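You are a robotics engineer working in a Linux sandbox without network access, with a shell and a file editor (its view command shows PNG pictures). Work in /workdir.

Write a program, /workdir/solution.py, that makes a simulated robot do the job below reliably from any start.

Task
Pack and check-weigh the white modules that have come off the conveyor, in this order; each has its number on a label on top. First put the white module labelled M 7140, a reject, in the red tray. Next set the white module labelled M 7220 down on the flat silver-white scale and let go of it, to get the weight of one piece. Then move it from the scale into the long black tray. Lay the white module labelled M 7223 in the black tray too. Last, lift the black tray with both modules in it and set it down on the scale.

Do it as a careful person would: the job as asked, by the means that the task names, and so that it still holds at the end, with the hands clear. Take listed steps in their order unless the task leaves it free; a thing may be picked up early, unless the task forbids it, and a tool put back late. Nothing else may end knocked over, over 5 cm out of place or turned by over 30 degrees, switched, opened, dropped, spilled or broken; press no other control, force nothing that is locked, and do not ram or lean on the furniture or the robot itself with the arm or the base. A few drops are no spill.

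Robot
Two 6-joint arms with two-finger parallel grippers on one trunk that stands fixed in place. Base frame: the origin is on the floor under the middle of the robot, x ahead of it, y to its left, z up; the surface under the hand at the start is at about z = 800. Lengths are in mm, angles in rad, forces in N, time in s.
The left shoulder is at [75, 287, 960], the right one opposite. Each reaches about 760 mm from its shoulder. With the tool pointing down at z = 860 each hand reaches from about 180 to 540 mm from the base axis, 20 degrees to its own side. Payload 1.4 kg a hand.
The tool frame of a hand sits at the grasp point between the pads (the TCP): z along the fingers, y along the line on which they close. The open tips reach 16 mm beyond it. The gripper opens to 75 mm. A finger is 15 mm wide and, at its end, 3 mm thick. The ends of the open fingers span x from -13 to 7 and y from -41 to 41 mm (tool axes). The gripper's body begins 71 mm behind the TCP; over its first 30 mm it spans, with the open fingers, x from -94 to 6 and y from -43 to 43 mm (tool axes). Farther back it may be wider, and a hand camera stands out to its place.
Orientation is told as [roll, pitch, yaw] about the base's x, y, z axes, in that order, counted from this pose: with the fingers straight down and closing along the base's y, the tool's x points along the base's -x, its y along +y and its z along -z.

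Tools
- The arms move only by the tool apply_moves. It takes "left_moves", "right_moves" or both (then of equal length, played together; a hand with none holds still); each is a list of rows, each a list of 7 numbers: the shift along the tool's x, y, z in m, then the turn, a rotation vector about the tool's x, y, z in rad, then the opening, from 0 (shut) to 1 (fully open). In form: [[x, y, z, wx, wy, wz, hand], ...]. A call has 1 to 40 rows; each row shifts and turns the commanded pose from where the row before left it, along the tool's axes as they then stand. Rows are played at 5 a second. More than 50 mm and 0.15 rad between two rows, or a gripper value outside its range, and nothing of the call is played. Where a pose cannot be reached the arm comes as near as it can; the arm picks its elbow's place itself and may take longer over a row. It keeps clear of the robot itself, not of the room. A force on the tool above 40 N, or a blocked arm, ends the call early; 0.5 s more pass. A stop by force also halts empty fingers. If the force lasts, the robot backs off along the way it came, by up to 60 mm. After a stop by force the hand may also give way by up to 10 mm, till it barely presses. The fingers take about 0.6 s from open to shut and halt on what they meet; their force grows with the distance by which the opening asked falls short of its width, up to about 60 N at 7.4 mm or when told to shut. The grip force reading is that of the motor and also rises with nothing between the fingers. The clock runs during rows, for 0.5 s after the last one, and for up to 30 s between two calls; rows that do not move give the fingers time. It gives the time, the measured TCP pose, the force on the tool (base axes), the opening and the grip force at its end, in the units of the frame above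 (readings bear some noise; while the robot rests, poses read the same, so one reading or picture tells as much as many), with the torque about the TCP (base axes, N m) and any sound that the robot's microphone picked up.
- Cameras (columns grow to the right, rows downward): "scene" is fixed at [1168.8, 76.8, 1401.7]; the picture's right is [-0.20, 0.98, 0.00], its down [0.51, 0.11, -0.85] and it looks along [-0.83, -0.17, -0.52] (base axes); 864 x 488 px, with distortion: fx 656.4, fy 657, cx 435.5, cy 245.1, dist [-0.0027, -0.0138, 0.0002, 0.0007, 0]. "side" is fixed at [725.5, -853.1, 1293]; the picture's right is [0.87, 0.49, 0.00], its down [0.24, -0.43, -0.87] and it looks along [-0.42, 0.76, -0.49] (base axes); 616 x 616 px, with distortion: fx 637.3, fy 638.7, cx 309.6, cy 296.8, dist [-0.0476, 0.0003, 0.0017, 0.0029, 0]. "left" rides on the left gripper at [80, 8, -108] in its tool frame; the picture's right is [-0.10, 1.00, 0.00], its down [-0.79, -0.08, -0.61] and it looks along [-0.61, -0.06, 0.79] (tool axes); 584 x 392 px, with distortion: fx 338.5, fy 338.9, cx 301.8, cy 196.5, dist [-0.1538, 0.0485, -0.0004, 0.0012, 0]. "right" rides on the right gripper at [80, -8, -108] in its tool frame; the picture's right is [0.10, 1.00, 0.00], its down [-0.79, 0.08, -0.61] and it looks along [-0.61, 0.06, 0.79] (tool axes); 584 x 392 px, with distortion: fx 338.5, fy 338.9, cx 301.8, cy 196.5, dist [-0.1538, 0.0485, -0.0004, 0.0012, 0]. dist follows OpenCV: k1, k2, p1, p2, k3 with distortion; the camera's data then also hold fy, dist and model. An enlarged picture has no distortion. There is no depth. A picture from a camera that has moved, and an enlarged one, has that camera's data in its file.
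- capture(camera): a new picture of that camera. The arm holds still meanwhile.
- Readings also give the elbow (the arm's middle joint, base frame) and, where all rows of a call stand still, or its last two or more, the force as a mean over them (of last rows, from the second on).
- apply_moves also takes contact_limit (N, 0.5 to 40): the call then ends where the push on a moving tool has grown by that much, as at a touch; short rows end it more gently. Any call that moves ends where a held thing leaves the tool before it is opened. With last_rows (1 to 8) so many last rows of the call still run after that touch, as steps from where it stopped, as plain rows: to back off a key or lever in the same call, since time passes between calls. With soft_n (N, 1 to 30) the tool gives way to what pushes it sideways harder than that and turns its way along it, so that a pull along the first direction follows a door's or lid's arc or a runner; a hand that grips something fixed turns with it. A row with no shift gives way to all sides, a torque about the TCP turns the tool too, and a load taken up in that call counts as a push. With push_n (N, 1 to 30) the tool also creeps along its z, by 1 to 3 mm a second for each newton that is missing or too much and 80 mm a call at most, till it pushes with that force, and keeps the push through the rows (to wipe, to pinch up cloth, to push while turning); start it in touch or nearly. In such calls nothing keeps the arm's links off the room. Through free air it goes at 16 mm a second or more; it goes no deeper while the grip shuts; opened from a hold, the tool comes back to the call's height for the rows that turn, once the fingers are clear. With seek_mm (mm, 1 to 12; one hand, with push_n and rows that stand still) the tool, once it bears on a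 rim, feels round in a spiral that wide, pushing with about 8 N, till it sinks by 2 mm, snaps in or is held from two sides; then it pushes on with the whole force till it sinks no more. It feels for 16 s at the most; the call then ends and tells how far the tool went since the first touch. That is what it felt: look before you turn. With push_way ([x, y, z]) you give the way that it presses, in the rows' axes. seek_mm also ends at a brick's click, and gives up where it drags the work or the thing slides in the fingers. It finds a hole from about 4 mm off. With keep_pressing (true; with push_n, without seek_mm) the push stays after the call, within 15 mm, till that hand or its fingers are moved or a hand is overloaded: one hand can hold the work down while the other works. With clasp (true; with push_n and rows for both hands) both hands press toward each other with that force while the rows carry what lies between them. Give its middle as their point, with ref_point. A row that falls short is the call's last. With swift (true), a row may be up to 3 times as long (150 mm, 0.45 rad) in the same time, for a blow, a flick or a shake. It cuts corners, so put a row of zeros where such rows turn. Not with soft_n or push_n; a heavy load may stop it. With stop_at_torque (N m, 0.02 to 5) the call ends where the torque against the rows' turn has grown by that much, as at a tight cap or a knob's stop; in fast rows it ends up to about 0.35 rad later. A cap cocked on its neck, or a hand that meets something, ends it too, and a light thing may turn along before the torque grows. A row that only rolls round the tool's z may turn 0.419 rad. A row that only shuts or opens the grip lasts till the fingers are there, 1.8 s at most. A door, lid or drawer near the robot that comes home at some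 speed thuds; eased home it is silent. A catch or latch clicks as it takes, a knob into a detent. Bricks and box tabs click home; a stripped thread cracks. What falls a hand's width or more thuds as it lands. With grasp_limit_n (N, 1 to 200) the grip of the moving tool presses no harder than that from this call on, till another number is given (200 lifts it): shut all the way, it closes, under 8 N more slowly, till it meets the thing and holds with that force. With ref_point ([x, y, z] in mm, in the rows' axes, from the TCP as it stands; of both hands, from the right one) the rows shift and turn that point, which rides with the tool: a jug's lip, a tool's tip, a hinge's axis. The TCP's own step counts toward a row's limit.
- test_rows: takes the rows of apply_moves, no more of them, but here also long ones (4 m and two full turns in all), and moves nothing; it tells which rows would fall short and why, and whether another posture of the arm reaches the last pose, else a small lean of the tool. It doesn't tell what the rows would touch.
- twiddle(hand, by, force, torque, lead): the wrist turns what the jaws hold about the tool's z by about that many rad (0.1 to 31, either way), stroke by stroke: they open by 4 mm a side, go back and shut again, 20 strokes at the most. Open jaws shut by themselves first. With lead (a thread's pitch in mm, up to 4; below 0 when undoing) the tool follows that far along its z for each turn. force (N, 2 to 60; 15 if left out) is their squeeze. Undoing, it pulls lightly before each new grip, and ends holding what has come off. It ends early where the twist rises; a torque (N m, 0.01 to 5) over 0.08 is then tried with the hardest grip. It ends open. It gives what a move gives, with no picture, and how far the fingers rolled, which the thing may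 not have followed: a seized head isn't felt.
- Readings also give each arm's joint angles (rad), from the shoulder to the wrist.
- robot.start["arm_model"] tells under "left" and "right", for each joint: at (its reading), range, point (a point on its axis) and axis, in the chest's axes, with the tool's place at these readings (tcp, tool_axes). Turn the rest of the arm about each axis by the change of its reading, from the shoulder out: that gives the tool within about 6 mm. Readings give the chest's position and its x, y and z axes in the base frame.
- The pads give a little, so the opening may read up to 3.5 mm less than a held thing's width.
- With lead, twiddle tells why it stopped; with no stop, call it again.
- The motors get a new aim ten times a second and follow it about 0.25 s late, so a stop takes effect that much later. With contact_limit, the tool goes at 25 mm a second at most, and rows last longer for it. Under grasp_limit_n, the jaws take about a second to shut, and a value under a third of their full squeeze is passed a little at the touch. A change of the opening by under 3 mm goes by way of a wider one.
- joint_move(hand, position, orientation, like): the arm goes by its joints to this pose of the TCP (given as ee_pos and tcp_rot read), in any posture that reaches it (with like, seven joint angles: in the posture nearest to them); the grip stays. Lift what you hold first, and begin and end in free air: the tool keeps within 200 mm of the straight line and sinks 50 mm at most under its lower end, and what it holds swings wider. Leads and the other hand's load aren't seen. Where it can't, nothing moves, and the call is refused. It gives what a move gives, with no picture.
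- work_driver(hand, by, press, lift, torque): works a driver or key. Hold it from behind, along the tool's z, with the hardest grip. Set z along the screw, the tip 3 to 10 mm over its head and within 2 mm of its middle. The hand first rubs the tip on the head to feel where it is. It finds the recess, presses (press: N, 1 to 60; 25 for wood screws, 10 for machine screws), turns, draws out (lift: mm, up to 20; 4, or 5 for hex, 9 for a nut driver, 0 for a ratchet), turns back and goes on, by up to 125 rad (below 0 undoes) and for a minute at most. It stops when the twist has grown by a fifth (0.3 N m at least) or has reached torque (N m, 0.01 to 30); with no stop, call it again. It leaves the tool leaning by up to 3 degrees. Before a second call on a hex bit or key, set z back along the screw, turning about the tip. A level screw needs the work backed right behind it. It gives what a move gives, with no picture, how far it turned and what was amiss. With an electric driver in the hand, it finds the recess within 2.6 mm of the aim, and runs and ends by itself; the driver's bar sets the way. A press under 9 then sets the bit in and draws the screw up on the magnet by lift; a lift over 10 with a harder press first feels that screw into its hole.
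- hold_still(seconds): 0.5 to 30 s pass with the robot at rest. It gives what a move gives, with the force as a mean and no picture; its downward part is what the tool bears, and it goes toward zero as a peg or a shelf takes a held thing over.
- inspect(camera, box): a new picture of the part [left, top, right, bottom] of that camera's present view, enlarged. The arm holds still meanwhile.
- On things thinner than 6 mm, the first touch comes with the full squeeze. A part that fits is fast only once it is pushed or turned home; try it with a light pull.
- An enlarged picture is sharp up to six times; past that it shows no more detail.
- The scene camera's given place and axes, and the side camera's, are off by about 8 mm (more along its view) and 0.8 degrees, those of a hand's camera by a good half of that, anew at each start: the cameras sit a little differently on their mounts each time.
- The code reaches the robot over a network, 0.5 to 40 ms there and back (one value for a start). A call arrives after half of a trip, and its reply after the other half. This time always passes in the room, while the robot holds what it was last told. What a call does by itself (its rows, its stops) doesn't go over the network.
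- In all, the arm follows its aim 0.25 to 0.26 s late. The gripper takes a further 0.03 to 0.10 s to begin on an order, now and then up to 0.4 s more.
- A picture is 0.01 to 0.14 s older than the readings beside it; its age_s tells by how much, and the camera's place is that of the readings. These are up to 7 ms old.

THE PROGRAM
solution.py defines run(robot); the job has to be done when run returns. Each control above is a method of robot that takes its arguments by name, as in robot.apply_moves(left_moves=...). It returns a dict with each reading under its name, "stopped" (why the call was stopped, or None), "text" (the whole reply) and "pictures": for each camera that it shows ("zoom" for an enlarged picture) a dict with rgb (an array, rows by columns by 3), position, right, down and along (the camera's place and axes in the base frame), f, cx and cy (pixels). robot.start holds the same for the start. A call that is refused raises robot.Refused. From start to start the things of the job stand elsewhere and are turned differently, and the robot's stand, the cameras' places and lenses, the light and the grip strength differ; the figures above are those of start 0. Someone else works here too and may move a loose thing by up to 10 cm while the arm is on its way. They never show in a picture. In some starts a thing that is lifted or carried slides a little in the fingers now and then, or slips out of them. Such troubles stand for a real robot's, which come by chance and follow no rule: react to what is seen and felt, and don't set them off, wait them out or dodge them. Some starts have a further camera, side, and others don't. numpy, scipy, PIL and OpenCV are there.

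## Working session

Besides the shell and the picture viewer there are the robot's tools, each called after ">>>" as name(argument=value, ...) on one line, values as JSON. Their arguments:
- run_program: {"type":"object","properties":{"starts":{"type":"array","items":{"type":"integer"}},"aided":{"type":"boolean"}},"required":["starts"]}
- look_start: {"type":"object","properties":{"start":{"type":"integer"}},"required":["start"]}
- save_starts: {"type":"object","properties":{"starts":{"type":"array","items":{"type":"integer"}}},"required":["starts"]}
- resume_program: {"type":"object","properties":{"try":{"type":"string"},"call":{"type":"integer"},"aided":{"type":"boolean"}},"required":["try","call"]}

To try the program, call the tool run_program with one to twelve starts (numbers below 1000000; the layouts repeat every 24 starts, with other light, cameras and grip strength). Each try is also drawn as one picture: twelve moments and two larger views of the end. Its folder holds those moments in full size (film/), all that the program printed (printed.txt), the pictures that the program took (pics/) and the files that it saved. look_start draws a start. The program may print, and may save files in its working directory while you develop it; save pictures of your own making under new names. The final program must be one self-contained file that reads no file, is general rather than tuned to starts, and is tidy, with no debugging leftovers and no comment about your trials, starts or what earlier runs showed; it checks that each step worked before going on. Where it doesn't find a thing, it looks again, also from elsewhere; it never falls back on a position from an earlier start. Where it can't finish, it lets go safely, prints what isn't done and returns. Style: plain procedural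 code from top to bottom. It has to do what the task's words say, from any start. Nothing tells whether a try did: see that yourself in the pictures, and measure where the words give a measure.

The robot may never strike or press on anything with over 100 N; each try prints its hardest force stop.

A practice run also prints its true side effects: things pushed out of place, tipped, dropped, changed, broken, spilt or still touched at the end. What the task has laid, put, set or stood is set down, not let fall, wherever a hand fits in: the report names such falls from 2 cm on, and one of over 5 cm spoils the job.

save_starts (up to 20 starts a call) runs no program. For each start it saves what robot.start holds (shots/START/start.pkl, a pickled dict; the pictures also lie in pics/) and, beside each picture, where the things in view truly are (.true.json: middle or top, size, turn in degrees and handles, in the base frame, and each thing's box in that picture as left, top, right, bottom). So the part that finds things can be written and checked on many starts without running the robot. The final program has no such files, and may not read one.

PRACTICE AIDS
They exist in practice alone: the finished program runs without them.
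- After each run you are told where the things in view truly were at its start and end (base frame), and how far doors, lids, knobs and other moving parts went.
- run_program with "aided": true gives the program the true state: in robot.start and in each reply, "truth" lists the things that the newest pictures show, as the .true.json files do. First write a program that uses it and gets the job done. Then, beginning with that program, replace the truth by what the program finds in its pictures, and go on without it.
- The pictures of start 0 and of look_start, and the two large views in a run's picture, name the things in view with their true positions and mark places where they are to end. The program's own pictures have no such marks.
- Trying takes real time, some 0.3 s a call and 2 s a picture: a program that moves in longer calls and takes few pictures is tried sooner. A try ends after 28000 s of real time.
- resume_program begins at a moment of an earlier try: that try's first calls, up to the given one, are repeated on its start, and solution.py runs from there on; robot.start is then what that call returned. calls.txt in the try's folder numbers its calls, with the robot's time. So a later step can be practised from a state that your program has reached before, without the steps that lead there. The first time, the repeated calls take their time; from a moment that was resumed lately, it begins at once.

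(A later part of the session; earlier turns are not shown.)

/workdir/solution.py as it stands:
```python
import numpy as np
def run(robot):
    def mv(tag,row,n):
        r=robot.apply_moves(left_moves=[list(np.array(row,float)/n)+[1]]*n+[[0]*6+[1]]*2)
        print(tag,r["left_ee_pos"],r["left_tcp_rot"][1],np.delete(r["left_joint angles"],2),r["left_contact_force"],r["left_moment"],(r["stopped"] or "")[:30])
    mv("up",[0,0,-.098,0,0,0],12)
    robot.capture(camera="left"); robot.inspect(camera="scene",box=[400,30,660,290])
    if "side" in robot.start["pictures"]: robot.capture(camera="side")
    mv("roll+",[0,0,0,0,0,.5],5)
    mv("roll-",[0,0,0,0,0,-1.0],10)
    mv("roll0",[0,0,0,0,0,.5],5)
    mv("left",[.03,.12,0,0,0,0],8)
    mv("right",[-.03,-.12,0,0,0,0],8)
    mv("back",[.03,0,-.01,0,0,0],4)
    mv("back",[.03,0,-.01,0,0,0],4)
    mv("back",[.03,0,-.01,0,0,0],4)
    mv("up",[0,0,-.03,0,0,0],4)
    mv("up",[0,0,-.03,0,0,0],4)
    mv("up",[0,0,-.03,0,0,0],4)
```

```bash
cd /workdir && cat mk.sh && wc -l src/*.py && cat src/p0_head.py src/p3_arm.py
```

```text
cd /workdir; if [ "$1" = final ]; then cat src/p*.py > solution.py; else cat src/p*.py dev/debug.py > solution.py; fi; python3 -c "import solution"
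   81 src/p0_head.py
   80 src/p1_shapes.py
  364 src/p2_vision.py
  130 src/p3_arm.py
  254 src/p4_look.py
   82 src/p5_plan.py
  367 src/p6_job.py
 1358 total
"""Pack and check-weigh the radio modules. Lengths in mm, angles in rad, base frame."""
from itertools import product
from math import atan2, cos, pi, radians, sin
from types import SimpleNamespace

import cv2
import numpy as np

LABELS = REJECT, SAMPLE, SECOND = "7140", "7220", "7223"

TABLE = 800.0  # height of the table
BELT = 720.0  # x from which on the conveyor takes up the table
UP = np.array([0.0, 0.0, 1.0])
DOWN = np.diag([-1.0, 1.0, -1.0])
HANDS = ("left", "right")


class Setback(Exception):
    """Something went wrong that a new attempt may mend."""


# ---------------------------------------------------------------- geometry

def rot(vector):
    return cv2.Rodrigues(np.asarray(vector, float))[0]


def rotvec(R):
    return cv2.Rodrigues(R)[0].ravel()


def turn(yaw):
    return rot([0, 0, yaw])


def yaw_of(R):
    return atan2(R[1, 0] - R[0, 1], R[0, 0] + R[1, 1])


def wrap(angle, period=2 * pi):
    return (angle + period / 2) % period - period / 2


def norm(vector):
    return float(np.linalg.norm(vector))


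def tool_rot(roll, pitch, yaw):
    return turn(yaw) @ rot([0, pitch, 0]) @ rot([roll, 0, 0]) @ DOWN


def nearest_rotation(rows):
    u, _, vt = np.linalg.svd(np.array(rows, float))
    return u @ vt


def tilt_of(R):
    return float(np.arccos(np.clip(R[2, 2], -1, 1)))


def combine(frame, local):
    """A pose is (place, axes). This gives, in the base frame, one that is told in another."""
    return frame[0] + frame[1] @ local[0], frame[1] @ local[1]


def invert(frame):
    return -frame[1].T @ frame[0], frame[1].T


def relative(frame, other):
    return combine(invert(frame), other)


def raised(frame, by):
    return frame[0] + by * UP, frame[1]


def backed(tool, by):
    return tool[0] - by * tool[1][:, 2], tool[1]


# ---------------------------------------------------------------- what the arms can reach

def arm_model(start, hand):
    model = start["arm_model"][hand]
    moving = [k for k, (low, high) in enumerate(model["range"]) if high > low]
    chest, axes = np.array(start["chest position"]), np.array(start["chest axes"]).T
    at, limits, points, ways = (np.array(model[key], float)[moving] for key in ("at", "range", "point", "axis"))
    limits += [0.1, -0.1]
    limits[2, 1] = min(limits[2, 1], 2.5)  # the elbow stays a little bent
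    ways = ways @ axes.T / np.linalg.norm(ways, axis=1)[:, None]
    return dict(at=at, limits=limits, points=chest + points @ axes.T, ways=ways,
                tool=(chest + axes @ model["tcp"], axes @ nearest_rotation(model["tool_axes"]).T))


def reaches(arm, tool):
    """Whether there are joint angles within the limits that give this pose."""
    p, R = tool
    bearing = atan2(*(p - arm["points"][0])[1::-1])
    roll = wrap(yaw_of(R @ DOWN) - bearing)
    q = np.array([bearing * arm["ways"][0, 2], 0.9, 1.7, 0.8, pi / 2, roll * np.sign(arm["ways"][5, 2])])
    for _ in range(16):
        q = np.clip(q, *arm["limits"].T)
        frame, points, ways = (np.zeros(3), np.eye(3)), [], []
        for point, way, angle in zip(arm["points"], arm["ways"], q - arm["at"]):
            points.append(frame[0] + frame[1] @ point)
            ways.append(frame[1] @ way)
            S = rot(way * angle)
            frame = combine(frame, (point - S @ point, S))
        place, axes = combine(frame, arm["tool"])
        miss = np.r_[p - place, 200 * rotvec(R @ axes.T)]
        if norm(miss) < 1:
            return True
        J = np.c_[np.cross(ways, place - np.array(points)), 200 * np.array(ways)]
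        step = np.linalg.solve(J @ J.T + 100 * np.eye(6), J @ miss)
        q = q + step * min(1, 0.5 / np.abs(step).max())
    return False


def can_reach(job, hand, *tools, spare=0):
    """Whether a hand reaches these poses and has some mm to spare beyond them."""
    arm = job.arms[hand]
    outward = [(p - arm["points"][0]) * [1, 1, 0] for p, _ in tools]
    return all(reaches(arm, (p + spare * way / norm(way), job.level[hand].T @ R))
               for (p, R), way in zip(tools, outward))


# ---------------------------------------------------------------- moving the arms

def pose(job, hand):
    """The pose of a hand, its axes set right by the level thing that its camera saw last."""
    return np.array(job.reading[hand + "_ee_pos"]), job.level[hand] @ tool_rot(*job.reading[hand + "_tcp_rot"])


def play(job, hand, rows):
    for first in range(0, len(rows), 40):
        moves = [[float(value) for value in row] + [job.opening[hand]] for row in rows[first:first + 40]]
        job.reading = job.robot.apply_moves(**{hand + "_moves": moves})
        if job.reading["stopped"]:
            raise Setback(job.reading["stopped"])


def set_fingers(job, hand, opening):
    job.opening[hand] = opening
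    play(job, hand, [np.zeros(6)] * 4)
    return job.reading[hand + "_grip_width"]


def go(job, hand, *goals, pace=30):
    """Move through these poses, gently, by at most pace mm a row. The wrist never turns past the rear."""
    p, R = pose(job, hand)
    rows = []
    for goal in goals:
        start, shift = p, goal[0] - p
        yaw, last_yaw = yaw_of(R @ DOWN), yaw_of(goal[1] @ DOWN)
        lean = turn(-yaw) @ R
        change = rotvec(lean.T @ turn(-last_yaw) @ goal[1])
        count = int(pi / 2 * max(norm(shift), 300 * (abs(last_yaw - yaw) + norm(change))) / pace) + 1
        for share in (1 - np.cos(np.arange(1, count + 1) * pi / count)) / 2:
            q, S = start + share * shift, turn(yaw + share * (last_yaw - yaw)) @ lean @ rot(share * change)
            rows.append(np.r_[R.T @ job.level[hand] @ (q - p) / 1000, rotvec(R.T @ S)])
            p, R = q, S
    play(job, hand, rows)


def arrive(job, hand, goal, within=4, pace=30):
    """Go to a pose in free air and make up for what the soft joints leave undone."""
    for _ in range(4):
        p, R = pose(job, hand)
        if max(norm(goal[0] - p), 130 * norm(rotvec(R.T @ goal[1]))) < within:
            break
        go(job, hand, goal, pace=pace)


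def travel(job, hand, goal):
    """Take the empty hand to a pose, above everything on the table."""
    p, R = here = pose(job, hand)
    way = []
    if norm(goal[0] - p) > 60 or norm(rotvec(R.T @ goal[1])) > 0.3:
        way = [backed(tool, (TABLE + 125 - tool[0][2]) / -tool[1][2, 2])
               for tool in (here, goal) if tool[0][2] < TABLE + 115]
    go(job, hand, *way, goal)
    arrive(job, hand, goal, within=8)


def park(job, hand):
    rest = np.array([260, 380 if hand == "left" else -380, TABLE + 220]), DOWN
    if norm(pose(job, hand)[0] - rest[0]) > 30:
        travel(job, hand, rest)


def take_turn(job, hand):
    """One arm works at a time; the other one waits at its side."""
    if job.hand != hand:
        park(job, job.hand)
        job.hand = hand


def touch_down(job, hand, goal):
    """Lower the hand till something bears it, and tell how far above the goal that was."""
    go(job, hand, raised(goal, 6), pace=8)
    short = 0
    while short < 6 and pose(job, hand)[0][2] > goal[0][2] - 60:
        before = pose(job, hand)
        go(job, hand, raised(before, -4), pace=4)
        short = max(0, short + 3.2 - (before[0][2] - pose(job, hand)[0][2]))
    height = pose(job, hand)[0][2] - goal[0][2]
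    go(job, hand, raised(pose(job, hand), short), pace=8)
    return height
```

```bash
cd /workdir && cat src/p5_plan.py src/p6_job.py
```

```text
# ---------------------------------------------------------------- choosing a hand and a grasp

def berths(job, label, name):
    """The poses, in its own frame, that a tray or the scale has for a module, each with a cost."""
    height, middle = FLOORS[name][:2]
    if name == "red":
        return [((np.array([0, 0, height]), turn(k * pi / 2)), 0) for k in range(4)]
    if name == "scale":
        return [((np.array([middle, 0, height]), turn(k * pi)), 0) for k in range(2)]
    # The modules lie across the black tray, near its ends, with room for a finger between them.
    taken = [local[0][0] for other, local in job.packed.items() if other != label]
    if taken:
        slots = [(np.clip(taken[0] - np.copysign(apart, taken[0]), -95, 95), cost) for apart, cost in ((150, 0), (130, 25))]
    else:
        side = np.copysign(1, relative(job.things[name], job.things[label])[0][0])
        slots = [(75 * side, 0), (55 * side, 15), (-75 * side, 60)]
    return [((np.array([x, 0, height]), turn(k * pi / 2)), cost) for x, cost in slots for k in (1, -1)]


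def plan_move(job, module, place, goals):
    """The hand, the grasp (in the module's frame) and the goal (in place) that strain least, or None."""
    options = []
    for hand, flip, (berth, cost) in product(HANDS, (0, pi), goals):
        shoulder, ends = job.arms[hand]["points"][0], (module, combine(place, berth))
        rolls = [abs(wrap(yaw_of(R) + flip - atan2(*(t - shoulder)[1::-1]))) for t, R in ends]
        cost += 8 * rolls[0] + 14 * rolls[1] + max(norm(t - shoulder) for t, _ in ends) / 20
        for lean, back, spare in product(range(-10, 46, 5), (0, 16, 30), (0, 15)):
            strain = max(lean, -2 * lean) + 0.1 * max(0, lean - 25) ** 2 + 0.02 * back ** 2 - 2 * spare
            grasp = turn(flip) @ [-back, 0, 22], tool_rot(0, -radians(lean), flip)
            if max(rolls) < 2.1:
                options.append((cost + strain, hand, grasp, berth, spare))
    for _, hand, grasp, berth, spare in sorted(options, key=lambda option: option[0]):
        put, take = combine(combine(place, berth), grasp), combine(module, grasp)
        if (can_reach(job, hand, put, take, raised(put, 50), raised(take, 50), spare=spare)
                and can_reach(job, hand, backed(take, 90), backed(put, 90))):
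            return hand, grasp, berth
    return None


def is_free(job, name, frame, gap):
    """Whether a thing could stand there on the table, clear of its edge and of the other things."""
    def footprint(other, where, margin):
        size = 2.0 * (np.array(SHAPES[kind_of(other)]["half"]) + margin)
        return tuple(where[0][:2]), tuple(size), np.degrees(yaw_of(where[1]))

    others = [other for other in job.things if other != name and not (name == "black" and other in job.packed)]
    return body(name, frame)[:, 0].min() > job.front and not any(cv2.rotatedRectangleIntersection(
        footprint(name, frame, gap), footprint(other, job.things[other], 0))[0] for other in others)


def plan_halfway(job, label, name):
    """A move to a free place in the row of modules from where the module can go on to its goal, or None."""
    place = job.things[name]
    stops = [(np.array([job.front + x, y, TABLE]), turn(atan2(place[0][1] - y, 300)))
             for x in (70, 110) for y in np.arange(*job.row, 30)]
    for stop in sorted(stops, key=lambda stop: norm(stop[0] - (place[0] + job.things[label][0]) / 2)):
        if is_free(job, label, stop, 20) and plan_move(job, stop, place, berths(job, label, name)):
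            plan = plan_move(job, job.things[label], stop, [((np.zeros(3), turn(k * pi)), 0) for k in (0, 1)])
            if plan:
                return plan, stop
    raise Setback(f"no hand can take {title(label)} to {title(name)}")


def gap_in_tray(job):
    """The place along the black tray that is between the modules and near the middle of the load."""
    return float(np.clip(0.8 * np.mean([local[0][0] for local in job.packed.values()]), -40, 40))


def plan_carry(job, tray, most):
    """The hand, the pinch on the near rim (in the tray's frame) and the tray's goal (in the scale's), or None."""
    side = np.copysign(1, invert(tray)[0][1])
    berth = np.array([FLOORS["scale"][1], 0, FLOORS["scale"][0]]), turn(side * pi / 2)
    for lean, hand, flip in product([10, 0] + list(range(15, most + 1, 5)), HANDS, (0, pi)):
        # The fingers point a little into the tray, which makes up for its sag.
        pinch = (np.array([gap_in_tray(job), side * 64.5, 22]),
                 rot([-side * radians(7), 0, 0]) @ tool_rot(0, -radians(lean), flip))
        take, put = combine(tray, pinch), combine(combine(job.things["scale"], berth), pinch)
        if can_reach(job, hand, take, put, raised(take, 55), raised(put, 35), backed(take, 90), backed(put, 70)):
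            return hand, pinch, berth
    return None


# ---------------------------------------------------------------- holding and letting go

def holds(job):
    return job.load is not None and job.reading[job.hand + "_grip_width"] > 1.5


def take_hold(job, name, least, most):
    """Shut the fingers on a thing of this width, and keep where it was taken and how it sits in them."""
    width = set_fingers(job, job.hand, 0)
    if not least < width < most:
        raise Setback(f"the fingers did not shut on {title(name)}")
    tool = pose(job, job.hand)
    job.load = SimpleNamespace(name=name, origin=tool, seat=relative(tool, job.things[name]))


def let_go(job):
    """Open the hand and draw it back along its fingers."""
    hand, opening = job.hand, 1.0
    if job.load:
        p, R = combine(pose(job, hand), job.load.seat)
        p[2] = min(p[2], TABLE + 18)
        remember(job, job.load.name, (p, turn(yaw_of(R))))
        opening = 0.4 if job.load.name == "black" else 1.0
    job.load = None
    set_fingers(job, hand, opening)
    start = pose(job, hand)
    go(job, hand, backed(start, 40), backed(start, 90), pace=14)


def recover(job):
    """After a setback: set down what is still held where it came from, and clear the hand."""
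    try:
        play(job, job.hand, [np.zeros(6)] * 3)
        if holds(job):
            origin = job.load.origin
            if norm(pose(job, job.hand)[0] - origin[0]) > 15:
                p, R = pose(job, job.hand)
                height = max(p[2], origin[0][2] + 48)
                go(job, job.hand, (np.r_[p[:2], height], R), (np.r_[origin[0][:2], height], origin[1]), pace=15)
                arrive(job, job.hand, raised(origin, 30), pace=15)
            touch_down(job, job.hand, origin)
    except Setback as setback:
        print("while setting down:", setback)
    for _ in range(2):
        try:
            if job.load is None and job.opening[job.hand] > 0 and pose(job, job.hand)[0][2] < TABLE + 70:
                go(job, job.hand, backed(pose(job, job.hand), 80), pace=14)
            elif job.load or job.opening[job.hand] == 0:
                let_go(job)
            return
        except Setback as setback:
            print("while clearing the hand:", setback)


# ---------------------------------------------------------------- moving a module

def pick_module(job, hand, label, grasp):
    """Line the open hand up over the module, following it till it lies still, and take it."""
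    take_turn(job, hand)
    job.opening[hand] = 1.0
    travel(job, hand, backed(combine(job.things[label], grasp), 90))
    for look in range(12):
        before = job.things[label]
        found = sight_module(job, take_view(job, hand), label)
        if found is None:
            lose(job, label)
        take = combine(note(job, hand, label, found), grasp)
        if not can_reach(job, hand, take, backed(take, 40)):
            raise Setback(f"{title(label)} needs another grasp")
        off, askew = relative(take, pose(job, hand))
        askew, slack = norm(rotvec(askew)), 1 + look / 8
        still = look > 0 and norm(job.things[label][0] - before[0]) < 5 * slack
        if still and off[2] > -55 and abs(off[0]) < 4 * slack and abs(off[1]) < 1.8 * slack and askew < 0.03 * slack:
            break
        go(job, hand, backed(take, 40 if norm(off[:2]) < 20 and askew < 0.2 else 90), pace=20)
    else:
        raise Setback(f"could not line up with {title(label)}")
    go(job, hand, take, pace=9)
    if relative(take, pose(job, hand))[0][2] < -4:
        go(job, hand, take, pace=9)
    if relative(take, pose(job, hand))[0][2] < -8:
        raise Setback(f"the fingers did not get round {title(label)}")
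    take_hold(job, label, 56, 66)


def view_with_load(job):
    """A view from the hand that carries. It shows how a module sits in the fingers; the load is masked."""
    if not holds(job):
        raise Setback(f"{title(job.load.name)} slipped out of the fingers")
    tool, view = pose(job, job.hand), take_view(job, job.hand)
    t, R = combine(tool, job.load.seat)
    if job.load.name != "black":
        swings = [rot(angle * tool[1][:, 1]) for angle in (0, -0.15, 0.15, -0.35, 0.35)]
        starts = [(S @ R, tool[0] + S @ (t - tool[0]) - sunk * UP) for S in swings for sunk in (0, 8)]
        found = settle(view, "module", starts, [10, 4, 10, 0.04, 0.2, 0.04])[0]
        if found["rating"] > 0.3:
            t, R = found["t"], found["R"]
            job.load.seat = relative(tool, (t, R))
    hide(view, body(job.load.name, (t, R)), 8)
    return view


def tool_for(job, goal, planned):
    """The pose of the hand that puts its module at goal, as level as the arm can hold it there."""
    seat = job.load.seat
    level = goal[1] @ seat[1].T
    choices = [planned @ rot(share * rotvec(planned.T @ level)) for share in (1, 0.5, 0)]
    for R in choices + [planned @ rot([0, -more, 0]) for more in (0.07, 0.14)]:
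        tool = goal[0] - R @ seat[0], R
        tool = raised(tool, goal[0][2] + 1 - body(job.load.name, combine(tool, seat))[:, 2].min())
        if R[2, 2] < -0.64 and can_reach(job, job.hand, tool, raised(tool, 40)):
            return tool
    raise Setback(f"{title(job.load.name)} needs another grasp")


def lay_module(job, name, berth, grasp, level):
    """Carry the held module low over the table to a tray or the scale and set it down there."""
    hand = job.hand
    over = 48 - FLOORS[name][0]
    near, blind = False, 0
    for _ in range(8):
        goal = combine(job.things[name], berth)
        put = tool_for(job, goal, goal[1] @ grasp[1])
        job.level[hand] = level
        hover = raised(put, over)
        if not near:
            back = vantage(job, hand, hover, name)[0] - hover[0]
            hover = hover[0] + back * min(1, 60 / max(norm(back), 1)), hover[1]
        arrive(job, hand, hover, within=4 if near else 7, pace=16)
        before = job.things[name]
        spread = [3, 3, 2, 0.01, 0.01, 0.03] if near else [25, 25, 3, 0.012, 0.012, 0.2]
        found = sight_place(job, view_with_load(job), name, spread, 0 if near else 120)
        blind = blind + 1 if found is None else 0
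        if blind == 2:
            raise Setback(f"{title(name)} is not in sight")
        moved = 0 if blind else norm(note(job, hand, name, found, False)[0] - before[0])
        if near and not blind and moved < 8:
            goal = combine(job.things[name], berth)
            put = tool_for(job, goal, goal[1] @ grasp[1])
            arrive(job, hand, raised(put, over - 10), within=4, pace=12)
            if norm((pose(job, hand)[0] - put[0])[:2]) > 8:
                break
            if touch_down(job, hand, put) < 10:
                return let_go(job)
            go(job, hand, raised(pose(job, hand), 35), pace=12)
        near = not near and moved < 25
    raise Setback(f"could not set the module down in {title(name)}")


def is_laid(job, label, name):
    """Whether the module under the hand is seen to lie flat in a tray or on the scale."""
    hand = job.hand
    job.packed.pop(label, None)
    view = take_view(job, hand)
    found = sight_module(job, view, label)
    if found is None:
        lose(job, label)
    module = note(job, hand, label, found, False)
    found = sight_place(job, view, name, [10, 10, 6, 0.03, 0.03, 0.1], 20)
    if found is None or found["rating"] < 0.4:
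        examine(job, name, hand)
    else:
        note(job, hand, name, found, False)
    laid = lies_on(module, job.things[name], name)
    if laid and name == "black":
        job.packed[label] = relative(job.things[name], module)
    return laid


def lift_module(job, label):
    on_scale = lies_on(job.things[label], job.things["scale"], "scale")
    arrive(job, job.hand, raised(pose(job, job.hand), 32 if on_scale else 48), within=8, pace=12)
    view_with_load(job)


def move_module(job, label, name):
    job.packed.pop(label, None)
    plan, measured_by = None, None
    for _ in range(3):
        plan = plan_move(job, job.things[label], job.things[name], berths(job, label, name))
        if measured_by is not None and (plan is None or plan[0] == measured_by):
            break
        hand, grasp, berth = plan or (None, None, None)
        examine(job, name, hand, plan and combine(combine(job.things[name], berth), grasp))
        measured_by, level = job.hand, job.level[job.hand]
    if plan is None:
        (hand, grasp, berth), stop = plan_halfway(job, label, name)
        pick_module(job, hand, label, grasp)
        lift_module(job, label)
        put = combine(combine(stop, berth), grasp)
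        arrive(job, hand, raised(put, 55), pace=16)
        touch_down(job, hand, raised(put, 10))
        let_go(job)
        raise Setback(f"{title(label)} has to change hands")
    hand, grasp, berth = plan
    pick_module(job, hand, label, grasp)
    lift_module(job, label)
    lay_module(job, name, berth, grasp, level)
    if not is_laid(job, label, name):
        raise Setback(f"{title(label)} does not lie flat in its place")


# ---------------------------------------------------------------- moving the black tray

def pull_tray(job):
    """Hook the shut fingers behind the near wall of the tray and draw it nearer, as far as there is room."""
    tray, way = job.things["black"], np.array([-1.0, 0, 0])
    distance = 0
    while distance < 150 and is_free(job, "black", (tray[0] + (distance + 15) * way, tray[1]), 6):
        distance += 15
        if plan_carry(job, (tray[0] + (distance - 20) * way, tray[1]), 20):
            break
    spot_in_tray = combine(tray, (np.array([gap_in_tray(job), np.copysign(25, invert(tray)[0][1]), 26]), DOWN))[0]
    for lean, hand in product(range(10, 41, 5), HANDS):
        hook = spot_in_tray, tool_rot(0, -radians(lean), wrap(yaw_of(tray[1]) + pi / 2, pi))
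        end = hook[0] + (distance + 25) * way, hook[1]
        if distance and can_reach(job, hand, hook, end, raised(hook, 45)):
            examine(job, "black", hand, hook)
            if job.hand != hand or norm(job.things["black"][0] - tray[0]) > 40:
                raise Setback("the black tray has moved")
            hook, end = (combine(job.things["black"], relative(tray, tool)) for tool in (hook, end))
            job.opening[hand] = 0
            arrive(job, hand, raised(hook, 45))
            if touch_down(job, hand, hook) > 12:
                raise Setback("the fingers did not get into the black tray")
            height = pose(job, hand)[0][2] + 4
            go(job, hand, (np.r_[end[0][:2], height], end[1]), pace=10)
            go(job, hand, (pose(job, hand)[0] - 8 * way, end[1]), raised(end, 70), pace=14)
            remember(job, "black", (job.things["black"][0] + distance * way, tray[1]))
            job.opening[hand] = 1.0
            return


def pinch_tray(job, hand, pinch):
    """Take the tray by its near rim, one finger inside and one outside."""
    take_turn(job, hand)
    job.opening[hand] = 0.55
    travel(job, hand, backed(combine(job.things["black"], pinch), 90))
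    for look in range(6):
        before = job.things["black"]
        spread = [3, 12, 8, 0.04, 0.04, 0.07] if look == 0 else [2, 6, 4, 0.015, 0.015, 0.03]
        found = sight_place(job, take_view(job, hand), "black", spread, 0 if look else 110)
        if found is None or norm(found["t"] - before[0]) > 45:
            raise Setback("the black tray has moved")
        take = combine(note(job, hand, "black", found), pinch)
        off = relative(take, pose(job, hand))[0]
        if look > 0 and norm(job.things["black"][0] - before[0]) < 8 and norm(off[:2]) < 7:
            break
        arrive(job, hand, backed(take, 45), pace=20)
    else:
        raise Setback("could not line up with the black tray")
    go(job, hand, raised(take, 14), pace=12)
    if touch_down(job, hand, take) > 12:
        raise Setback("the fingers did not get over the rim of the black tray")
    take_hold(job, "black", 1.5, 10)


def carry_tray(job, berth, pinch):
    """Lift the tray, bring it in toward the robot, then over the scale, and set it down on the pan."""
    hand, start = job.hand, pose(job, job.hand)
    lift = max(25, TABLE + 75 - start[0][2]) if lies_on(job.things["black"], job.things["scale"], "scale") else 52
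    arrive(job, hand, raised(start, lift), within=8, pace=8)
    view_with_load(job)
    put = combine(combine(job.things["scale"], berth), pinch)
    shift = put[0] - start[0]
    bend = start[0] + [min(shift[0], 0.3 * shift[0]), 0.3 * shift[1], lift]
    go(job, hand, (bend, start[1] @ rot(0.6 * rotvec(start[1].T @ put[1]))), pace=14)
    for _ in range(4):
        arrive(job, hand, raised(put, 36), within=6, pace=14)
        before = job.things["scale"]
        found = sight_place(job, view_with_load(job), "scale", [15, 15, 8, 0.04, 0.04, 0.1], 120)
        if found is None or found["rating"] < 0.35:
            break
        goal = combine(note(job, hand, "scale", found, False), berth)
        put = combine((goal[0], turn(yaw_of(goal[1]))), pinch)
        if norm((found["t"] - before[0])[:2]) < 25:
            break
    arrive(job, hand, raised(put, 30), within=6, pace=10)
    touch_down(job, hand, put)
    let_go(job)


def check_load(job):
    """See from close by that both modules are in the black tray, and put back one that is not."""
    for label in (SAMPLE, SECOND):
        plan = plan_move(job, job.things[label], job.things["black"], berths(job, label, "black"))
        if plan:
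            take_turn(job, plan[0])
            travel(job, plan[0], backed(combine(job.things[label], plan[1]), 100))
        if not (plan and is_laid(job, label, "black")):
            move_module(job, label, "black")


def move_tray(job):
    if plan_carry(job, job.things["black"], 25) is None:
        carrier = job.hand
        pull_tray(job)
        examine(job, "black", carrier)
    plan = plan_carry(job, job.things["black"], 35)
    if plan is None:
        raise Setback("no hand reaches the rim of the black tray")
    hand, pinch, berth = plan
    pinch_tray(job, hand, pinch)
    job.tray_lifted = True
    carry_tray(job, berth, pinch)


def weigh_tray(job):
    """Move the tray till it is seen to stand across the pan with both modules in it."""
    for _ in range(3):
        examine(job, "scale")
        examine(job, "black", job.hand)
        if job.tray_lifted:
            (x, y, _), R = relative(job.things["scale"], job.things["black"])
            check_load(job)
            if abs(x - FLOORS["scale"][1]) < 25 and abs(y) < 40 and abs(R[0, 0]) < 0.4:
                return
        move_tray(job)
    raise Setback("the black tray does not stand on the pan")


# ---------------------------------------------------------------- the job

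def survey(job):
    for hand in HANDS:
        park(job, hand)
    find(job, [REJECT, SAMPLE, SECOND, "red", "black", "scale"])
    places = np.array([job.things[label][0] for label in (REJECT, SAMPLE, SECOND)])
    job.row = places[:, 1].min(), places[:, 1].max()
    job.front = min(body(name, job.things[name])[:, 0].min() for name in job.things) + 15


def weigh_module(job):
    move_module(job, SAMPLE, "scale")
    job.reading = job.robot.hold_still(seconds=2)


def attempt(job, step):
    for _ in range(7):
        try:
            step(job)
            return True
        except (Setback, job.robot.Refused) as setback:
            print("setback:", setback)
            recover(job)
    return False


def run(robot):
    start = robot.start
    job = SimpleNamespace(
        robot=robot, reading=start, hand="left", load=None, tray_lifted=False,
        things={}, packed={}, searches={},
        arms={hand: arm_model(start, hand) for hand in HANDS},
        mounts={hand: camera_mount(start, hand) for hand in HANDS},
        level={hand: np.eye(3) for hand in HANDS}, opening={hand: 1.0 for hand in HANDS})
    steps = [("find the modules, the trays and the scale", survey),
             (f"put M {REJECT} in the red tray", lambda job: move_module(job, REJECT, "red")),
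             (f"weigh M {SAMPLE}", weigh_module),
             (f"lay M {SAMPLE} in the black tray", lambda job: move_module(job, SAMPLE, "black")),
             (f"lay M {SECOND} in the black tray", lambda job: move_module(job, SECOND, "black")),
             ("set the black tray on the scale", weigh_tray)]
    while steps and attempt(job, steps[0][1]):
        print("done:", steps.pop(0)[0])
    attempt(job, lambda job: park(job, job.hand))
    for words, _ in steps:
        print("NOT done:", words)
```

```bash
cd /workdir && cat src/p4_look.py src/p1_shapes.py
```

```text
# ---------------------------------------------------------------- the cameras

def camera_mount(start, hand):
    """The axes and place of a hand's camera in the tool frame, set right by the fingers it shows."""
    view = make_view(start["pictures"][hand])
    R = tool_rot(*start[hand + "_tcp_rot"])
    view["R"], view["p"] = view["R"] @ R, R.T @ (view["p"] - start[hand + "_ee_pos"])
    outlines = [finger_outline(side, start[hand + "_grip_width"]) for side in (1, -1)]
    shape = dict(hull=[], fine=[], gap=2, firm=0.03, rim=0,
                 lines=[(a, b, (1, 0, 0), 1) for points in outlines for a, b in zip(points, points[1:])])
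    image, prior = contrast(view, "fingers"), (np.eye(3), np.zeros(3), [8, 8, 8, 1e-4, 1e-4, 1e-4])
    fits = [fit(view, image, shape, np.eye(3), np.array([x, y, z], float), prior, (5, 2, 1, 1))
            for x in (-8, 0, 8) for y in (-3, 3) for z in (-10, 0, 10)]
    best = max(fits, key=lambda found: found["score"])
    return view["R"], view["p"] - (best["t"] if best["score"] > 0.4 else 0)


def take_view(job, camera, box=None):
    """A new view. A hand's camera is given time to come to rest, and the gripper is masked."""
    if camera in HANDS and not box:
        job.reading = job.robot.hold_still(seconds=1.2)
    reply = job.robot.inspect(camera=camera, box=box) if box else job.robot.capture(camera=camera)
    view = make_view(reply["pictures"]["zoom" if box else camera])
    if camera in HANDS:
        p, R = pose(job, camera)
        axes, place = job.mounts[camera]
        if box:
            axes = view["R"] @ tool_rot(*job.reading[camera + "_tcp_rot"])
        view["R"], view["p"] = axes @ R.T, p + R @ place
        opening = job.reading[camera + "_grip_width"]
        parts = [[(x, y, z) for x in (-90, 5) for y in (-46, 46) for z in (-54, -75)]]
        for side in (1, -1):
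            root = [(x, side * (opening / 2 + y), -58) for x in (-50, 0) for y in (0, 16)]
            parts.append(np.r_[finger_outline(side, opening), root])
        for part in parts:
            hide(view, np.array(part) @ R.T + p, 4)
    return view


def search(view, kind, centre, half, yaws, heights, count):
    """Poses from which a fit is worth starting, on level planes at these heights above centre."""
    places = [hit for height in heights for hit in (
        search_lid(view, centre + height * UP, half, yaws, count) if kind == "module"
        else search_outline(view, kind, centre + height * UP, half, yaws, count))]
    return [(turn(yaw), place) for _, place, yaw in places]


def with_twins(kind, starts):
    return [(R @ turn(twin), t) for R, t in starts for twin in SHAPES[kind]["twins"]]


def all_yaws(kind):
    return np.arange(0, SHAPES[kind]["period"], radians({"module": 10, "black": 4}.get(kind, 6)))


# ---------------------------------------------------------------- finding things from afar

def remember(job, name, frame):
    """Keep the pose of a thing; what is packed in the black tray goes along with it."""
    if name == "black" and name in job.things:
        if abs(yaw_of(job.things[name][1].T @ frame[1])) > pi / 2:
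            frame = frame[0], frame[1] @ turn(pi)
        for label, local in job.packed.items():
            job.things[label] = combine(frame, local)
    job.things[name] = frame
    return frame


def close_up(job, camera, view, kind, t):
    """An enlarged view of the thing that seems to be at t, or None if that is out of sight."""
    pad = int(0.06 * view["rgb"].shape[1] / 1.12)
    size = np.array(view["rgb"].shape[1::-1]) - 2 * pad
    middle = project(view, t + 15 * UP) - pad
    half = (np.hypot(*SHAPES[kind]["half"]) + 35) * pixels_per_mm(view, t) * np.array([1, 0.85])
    low, high = np.maximum(middle - half, 0), np.minimum(middle + half, size)
    if (high - low < half).any():
        return None
    return take_view(job, camera, [int(value) for value in np.r_[low, high]])


def spot(job, camera, names):
    """Look over the whole table with one camera; notes and gives those of the things that it shows."""
    view, spotted = take_view(job, camera), set()
    centre, half = np.array([490, 0, TABLE]), (BELT - 490, 620)
    spread = [20, 20, 10, 0.05, 0.05, 0.3] if camera in HANDS else [20, 20, 8, 0.015, 0.015, 0.3]
    for kind in sorted({kind_of(name) for name in names}):
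        if kind == "module":
            hits = search_lid(view, centre, half, all_yaws(kind), 14, border=7)
        else:
            hits = search_outline(view, kind, centre, half, all_yaws(kind), 6)
        starts = with_twins(kind, [(turn(yaw), place) for _, place, yaw in hits])
        tried, best = [], 0.4 if kind in ("module", "scale") else 0.3
        for rough in settle(view, kind, starts, spread, 0):
            if len(tried) == (6 if kind == "module" else 3) or rough["rating"] < 0.4 * best - 0.1:
                break
            if any(norm(rough["t"] - t) < 50 for t in tried) or (kind != "module" and rough["rating"] < best - 0.2):
                continue
            tried.append(rough["t"])
            close = close_up(job, camera, view, kind, rough["t"])
            if close is None:
                continue
            starts = [(rough["R"], rough["t"])] + search(close, kind, rough["t"], (24, 24), all_yaws(kind), [0], 2)
            found = settle(close, kind, with_twins(kind, starts), spread)[0]
            name = read_number(close, found["R"], found["t"]) if kind == "module" else kind
            ray = found["t"] - close["p"]
            place = close["p"] + ray * (TABLE - close["p"][2]) / ray[2]
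            if name in names and (kind == "module" or found["rating"] > best):
                remember(job, name, (place, turn(yaw_of(found["R"]))))
                spotted.add(name)
                best = best if kind == "module" else found["rating"]
            if all(name in spotted for name in names if kind_of(name) == "module") and kind == "module":
                break
    return spotted


def find(job, names, attempt=0):
    """Find things wherever they are: with the fixed cameras, and with the hands' from several places."""
    outlooks = [(camera, None) for camera in ("scene", "side") if camera in job.robot.start["pictures"]]
    outlooks += [("left" if y > 0 else "right", np.array([x, y, TABLE + 220]))
                 for x, y in ((340, 150), (340, -150), (340, 380), (340, -380), (450, 60), (450, -300))]
    missing = set(names)
    for camera, place in outlooks[attempt:] + outlooks[:attempt]:
        if place is None:
            park(job, job.hand)
        else:
            take_turn(job, camera)
            travel(job, camera, (place, DOWN))
        missing -= spot(job, camera, missing)
        if not missing:
            return
    raise Setback("cannot find " + ", ".join(sorted(map(title, missing))))


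# ---------------------------------------------------------------- measuring things from close by

def note(job, hand, name, found, levels=True):
    """Keep a fitted pose. A thing that stands level shows how the hand truly leans."""
    p = pose(job, hand)[0]
    level = np.eye(3)
    if levels and tilt_of(found["R"]) < radians(12 if name in FLOORS else 8):
        level = turn(yaw_of(found["R"])) @ found["R"].T
    job.level[hand] = level @ job.level[hand]
    return remember(job, name, (p + level @ (found["t"] - p), level @ found["R"]))


def sight_module(job, view, label):
    """The fit of a module, or None. If it has left its last place, it is known only by its label."""
    t, R = job.things[label]
    spread = [25, 25, 15, 0.1, 0.1, 0.3]
    for stage in range(3):
        if stage == 0:
            starts = [(R, t)] + search(view, "module", t, (30, 30), yaw_of(R) + np.radians([-8, 0, 8]), (-8, 8), 1)
        elif stage == 1:
            starts = search(view, "module", t, (140, 140), all_yaws("module"), (-20, -10, 0, 10, 20), 3)
        else:
            slants = [rot([0.26 * cos(w), 0.26 * sin(w), 0]) for w in np.arange(6) * pi / 3]
            starts = [(slant @ turn(yaw), place) for slant in slants for height in (0, 15) for _, place, yaw
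                      in search_lid(view, t + height * UP, (120, 120), all_yaws("module"), 2, slant)]
        for found in settle(view, "module", starts, spread, 3):
            if found["rating"] < 0.35:
                break
            number = read_number(view, found["R"], found["t"])
            if number == label:
                return found
            in_place = norm(found["t"] - t) < 45 and abs(yaw_of(R.T @ found["R"])) < 0.35
            if in_place and found["rating"] > 0.42 and number not in LABELS:
                return found
    return None


def sight_place(job, view, kind, spread, reach, afresh=False):
    """The fit of a tray or the scale within reach mm of where it was, or None."""
    t, R = job.things[kind]
    if afresh:
        t = np.r_[t[:2], np.clip(t[2], TABLE, TABLE + 20)]
    view = dict(view, usable=view["usable"].copy())
    for name in LABELS + (("black",) if kind == "scale" else ()):
        if not job.load or job.load.name not in (name, "black"):
            hide(view, body(name, job.things[name]))
    starts = [(R, t)]
    if reach:
        yaws = all_yaws(kind) if afresh and kind == "scale" else yaw_of(R) + np.radians(np.arange(-32, 33, 4))
        heights = [z for z in (-24, -12, 0, 12, 24) if abs(z) < 2 * spread[2]]
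        starts += search(view, kind, t, (reach, reach), yaws, heights, 5)
    best, best_credit = None, 0
    for found in settle(view, kind, with_twins(kind, starts) if afresh else starts, spread):
        height = view["p"][2] - (view["p"] - found["t"]) @ found["R"][:, 2] - TABLE
        shift = R.T @ (found["t"] - t)
        moved = (np.abs(shift) > 2 * np.array(spread[:3]) + 12).any()
        least = 0.45 if moved else 0.35 if afresh else 0.24  # what seems to have moved must be seen clearly
        credit = found["rating"] * (1 - 0.005 * np.clip(norm(shift) - (40 if afresh else 0), 0, 40))
        if found["rating"] > least and credit > best_credit and -25 < height < 50 and found["t"][0] < BELT:
            best, best_credit = found, credit
    return best


def vantage(job, hand, tool, name):
    """Draw a pose back so far that the near edge of the thing comes into the hand's picture."""
    p, R = tool
    eye, ray = p + R @ job.mounts[hand][1], R @ [-sin(0.26), 0, cos(0.26)]
    ahead = np.cross(R[:, 1], UP) / norm(R[:2, 1])
    top_of_picture = eye + ray * (job.things[name][0][2] - eye[2]) / ray[2]
    return p + ahead * min(0, ((body(name, job.things[name]) - top_of_picture) @ ahead).min()), R


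def lose(job, name):
    """Look for a thing that is not where it was, each time from elsewhere, and begin anew."""
    job.searches[name] = job.searches.get(name, -1) + 1
    find(job, [name], job.searches[name])
    raise Setback(f"{title(name)} was not where it had been")


def outlooks(job, name, first, tool):
    """Hands and poses from which they see a tray or the scale; the first hand leads, turned like tool if it can be."""
    t, R = job.things[name]
    choices = []
    for hand in sorted(HANDS, key=lambda hand: (hand != first, norm(t - job.arms[hand]["points"][0]))):
        bearing = atan2(*(t - job.arms[hand]["points"][0])[1::-1])
        facing = bearing + wrap(yaw_of(R) + pi / 2 - bearing, pi if name == "black" else pi / 2)
        leans = [(t, tool_rot(0, -radians(lean), facing)) for lean in range(0, 50, 8)]
        for tools in [[tool], leans] if tool and hand == first else [leans]:
            places = [vantage(job, hand, (np.r_[p[:2], TABLE + 130], S), name) for p, S in tools]
            choices += [(hand, place) for place in places if can_reach(job, hand, place)][:1]
    return choices


def examine(job, name, first=None, tool=None):
    """Measure a tray or the scale with an empty hand, if need be from several places."""
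    misses = 0
    for _ in range(5):
        before, choices = job.things[name], outlooks(job, name, first, tool)
        if misses >= len(choices):
            break
        hand, place = choices[misses]
        take_turn(job, hand)
        travel(job, hand, place)
        found = sight_place(job, take_view(job, hand), name, [25, 25, 15, 0.08, 0.08, 0.2], 130, True)
        if found is None:
            misses += 1
            continue
        moved = note(job, hand, name, found)[0] - before[0]
        if norm(moved[:2]) < 30:
            return
        tool = tool and (tool[0] + moved, tool[1])
    lose(job, name)


def lies_on(module, place, name):
    """Whether a module lies flat within the floor of a tray or the pan of the scale."""
    _, middle, a, b = FLOORS[name]
    (x, y, _), R = relative(place, module)
    return abs(x - middle) < a - 22 and abs(y) < b - 22 and tilt_of(R) < radians(7)


# ---------------------------------------------------------------- what the things look like
# Each shape has its origin in the middle of its underside and x along its length.
# "hull" spans its outline. "lines" are edges within it, (from, to, normal of the face, sign):
# with sign 1 the brighter side is on the right, with sign 0 it may be either.
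# "twins" are the turns by which it looks nearly, but not quite, the same.

def ring(a, b, radius, z, n=4):
    corners = enumerate([(1, 1), (-1, 1), (-1, -1), (1, -1)])
    return [(sx * (a - radius) + radius * cos(w), sy * (b - radius) + radius * sin(w), z)
            for k, (sx, sy) in corners for w in np.linspace(k * pi / 2, (k + 1) * pi / 2, n)]


def loop(points, sign=1):
    return [(a, b, UP, sign) for a, b in zip(points, points[1:] + points[:1])]


def patch(x0, x1, y0, y1, z, sign=1):
    return loop([(x0, y0, z), (x1, y0, z), (x1, y1, z), (x0, y1, z)], sign)


def tray_shape(a, b, height, firm, twins):
    hull = ring(a, b, 10, height - 1) + ring(a, b, 10, height - 4) + ring(a - 2.5, b - 2.5, 7, 1)
    return dict(half=(a, b), height=height, period=pi, twins=twins, sign=1, gap=4, firm=firm, rim=9,
                hull=np.array(hull), lines=[], fine=[])


def finger_outline(side, opening):
    """Outline of one finger as its hand camera sees it, in tool axes."""
    y = opening / 2
    points = [(7.8, y + 21, -48.5), (7.8, y + 6.3, -13), (6.8, y + 2, 15.3),
              (6.8, y, 15.3), (-5.7, y, 17), (-35.5, y, -24.5)]
    return (np.array(points) * [1, side, 1])[::side]


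GROOVE = 18.5
SHAPES = {
    "module": dict(
        half=(50, 31), height=30, period=2 * pi, twins=(0, pi), sign=-1, gap=3, firm=0.012, rim=0,
        hull=np.array(ring(50, 31, 0.5, 1, 2) + ring(50, 31, 0.5, 14, 2)
                      + ring(50, 31, 5, 26, 2) + ring(45.5, 26.5, 0, 30, 1)),
        lines=[((50, 25, GROOVE), (50, -25, GROOVE), (1, 0, 0), 1),
               ((-50, -25, GROOVE), (-50, 25, GROOVE), (-1, 0, 0), 1),
               ((-44, 31, GROOVE), (44, 31, GROOVE), (0, 1, 0), 1),
               ((44, -31, GROOVE), (-44, -31, GROOVE), (0, -1, 0), 1)]
        + patch(-34, -2.5, -2, 6.5, 30.3)[1:],
        fine=[edge for x in 18 + 4.52 * np.arange(6) for edge in patch(x - 0.85, x + 0.85, -17, 17, 30)]),
    "red": tray_shape(72.5, 67.5, 25, 0.015, (0, pi / 2)),
    "black": tray_shape(145, 67.5, 22, 0.025, (0,)),
    "scale": dict(
        half=(110, 85), height=18, period=2 * pi, twins=(0, pi), sign=0, gap=4, firm=0.012, rim=0,
        hull=np.array(ring(110, 85, 20, 12, 5) + ring(110, 85, 20, 17, 5)),
        lines=patch(-98, -74, -30, 30, 18, 0)
        + loop([(x - 86, y - 55, z) for x, y, z in ring(9.5, 9.5, 9.5, 20, 3)[::3]]),
        fine=[]),
}
# Where things are laid: height of the floor, its middle along x, and its half length and width.
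FLOORS = {"red": (4, 0, 67.5, 62.5), "black": (4, 0, 140, 62.5), "scale": (18, 18, 73, 70)}
TITLES = {"red": "the red tray", "black": "the black tray", "scale": "the scale"}
# The print on a module's lid as blocks of ink: x from, x to, y from, y to, darkness.
PRINT = [(16, 43, -17, 17, 0.13), (-37.5, 1, 11, 14.6, 0.35), (-34, -2.5, -2.3, 6.6, 0.45),
         (-30, -6, -5, -2.3, 0.25), (-33, -26, -14.5, -7.8, 0.45), (-23, -3, -14.5, -7.8, 0.38)]
# The digits 0 to 9 as pen strokes through points "xy" of a grid.
DIGITS = ["40 11 04 05 18 49 59 88 95 94 81 50 40", "17 59 50 10 90", "17 28 49 69 88 97 85 22 10 90",
          "07 29 69 88 87 75 45 74 93 92 70 30 02", "70 79 69 03 02 92", "89 19 15 56 85 93 81 50 20 02",
          "88 59 28 05 03 11 40 71 93 85 56 25 03", "09 99 98 55 43 30",
          "45 16 18 49 88 86 45 13 01 40 91 83 45", "11 40 71 94 96 88 59 28 06 14 43 74 96"]


def kind_of(name):
    return name if name in SHAPES else "module"


def title(name):
    return TITLES.get(name, "module M " + name)


def body(name, frame):
    return SHAPES[kind_of(name)]["hull"] @ frame[1].T + frame[0]
```

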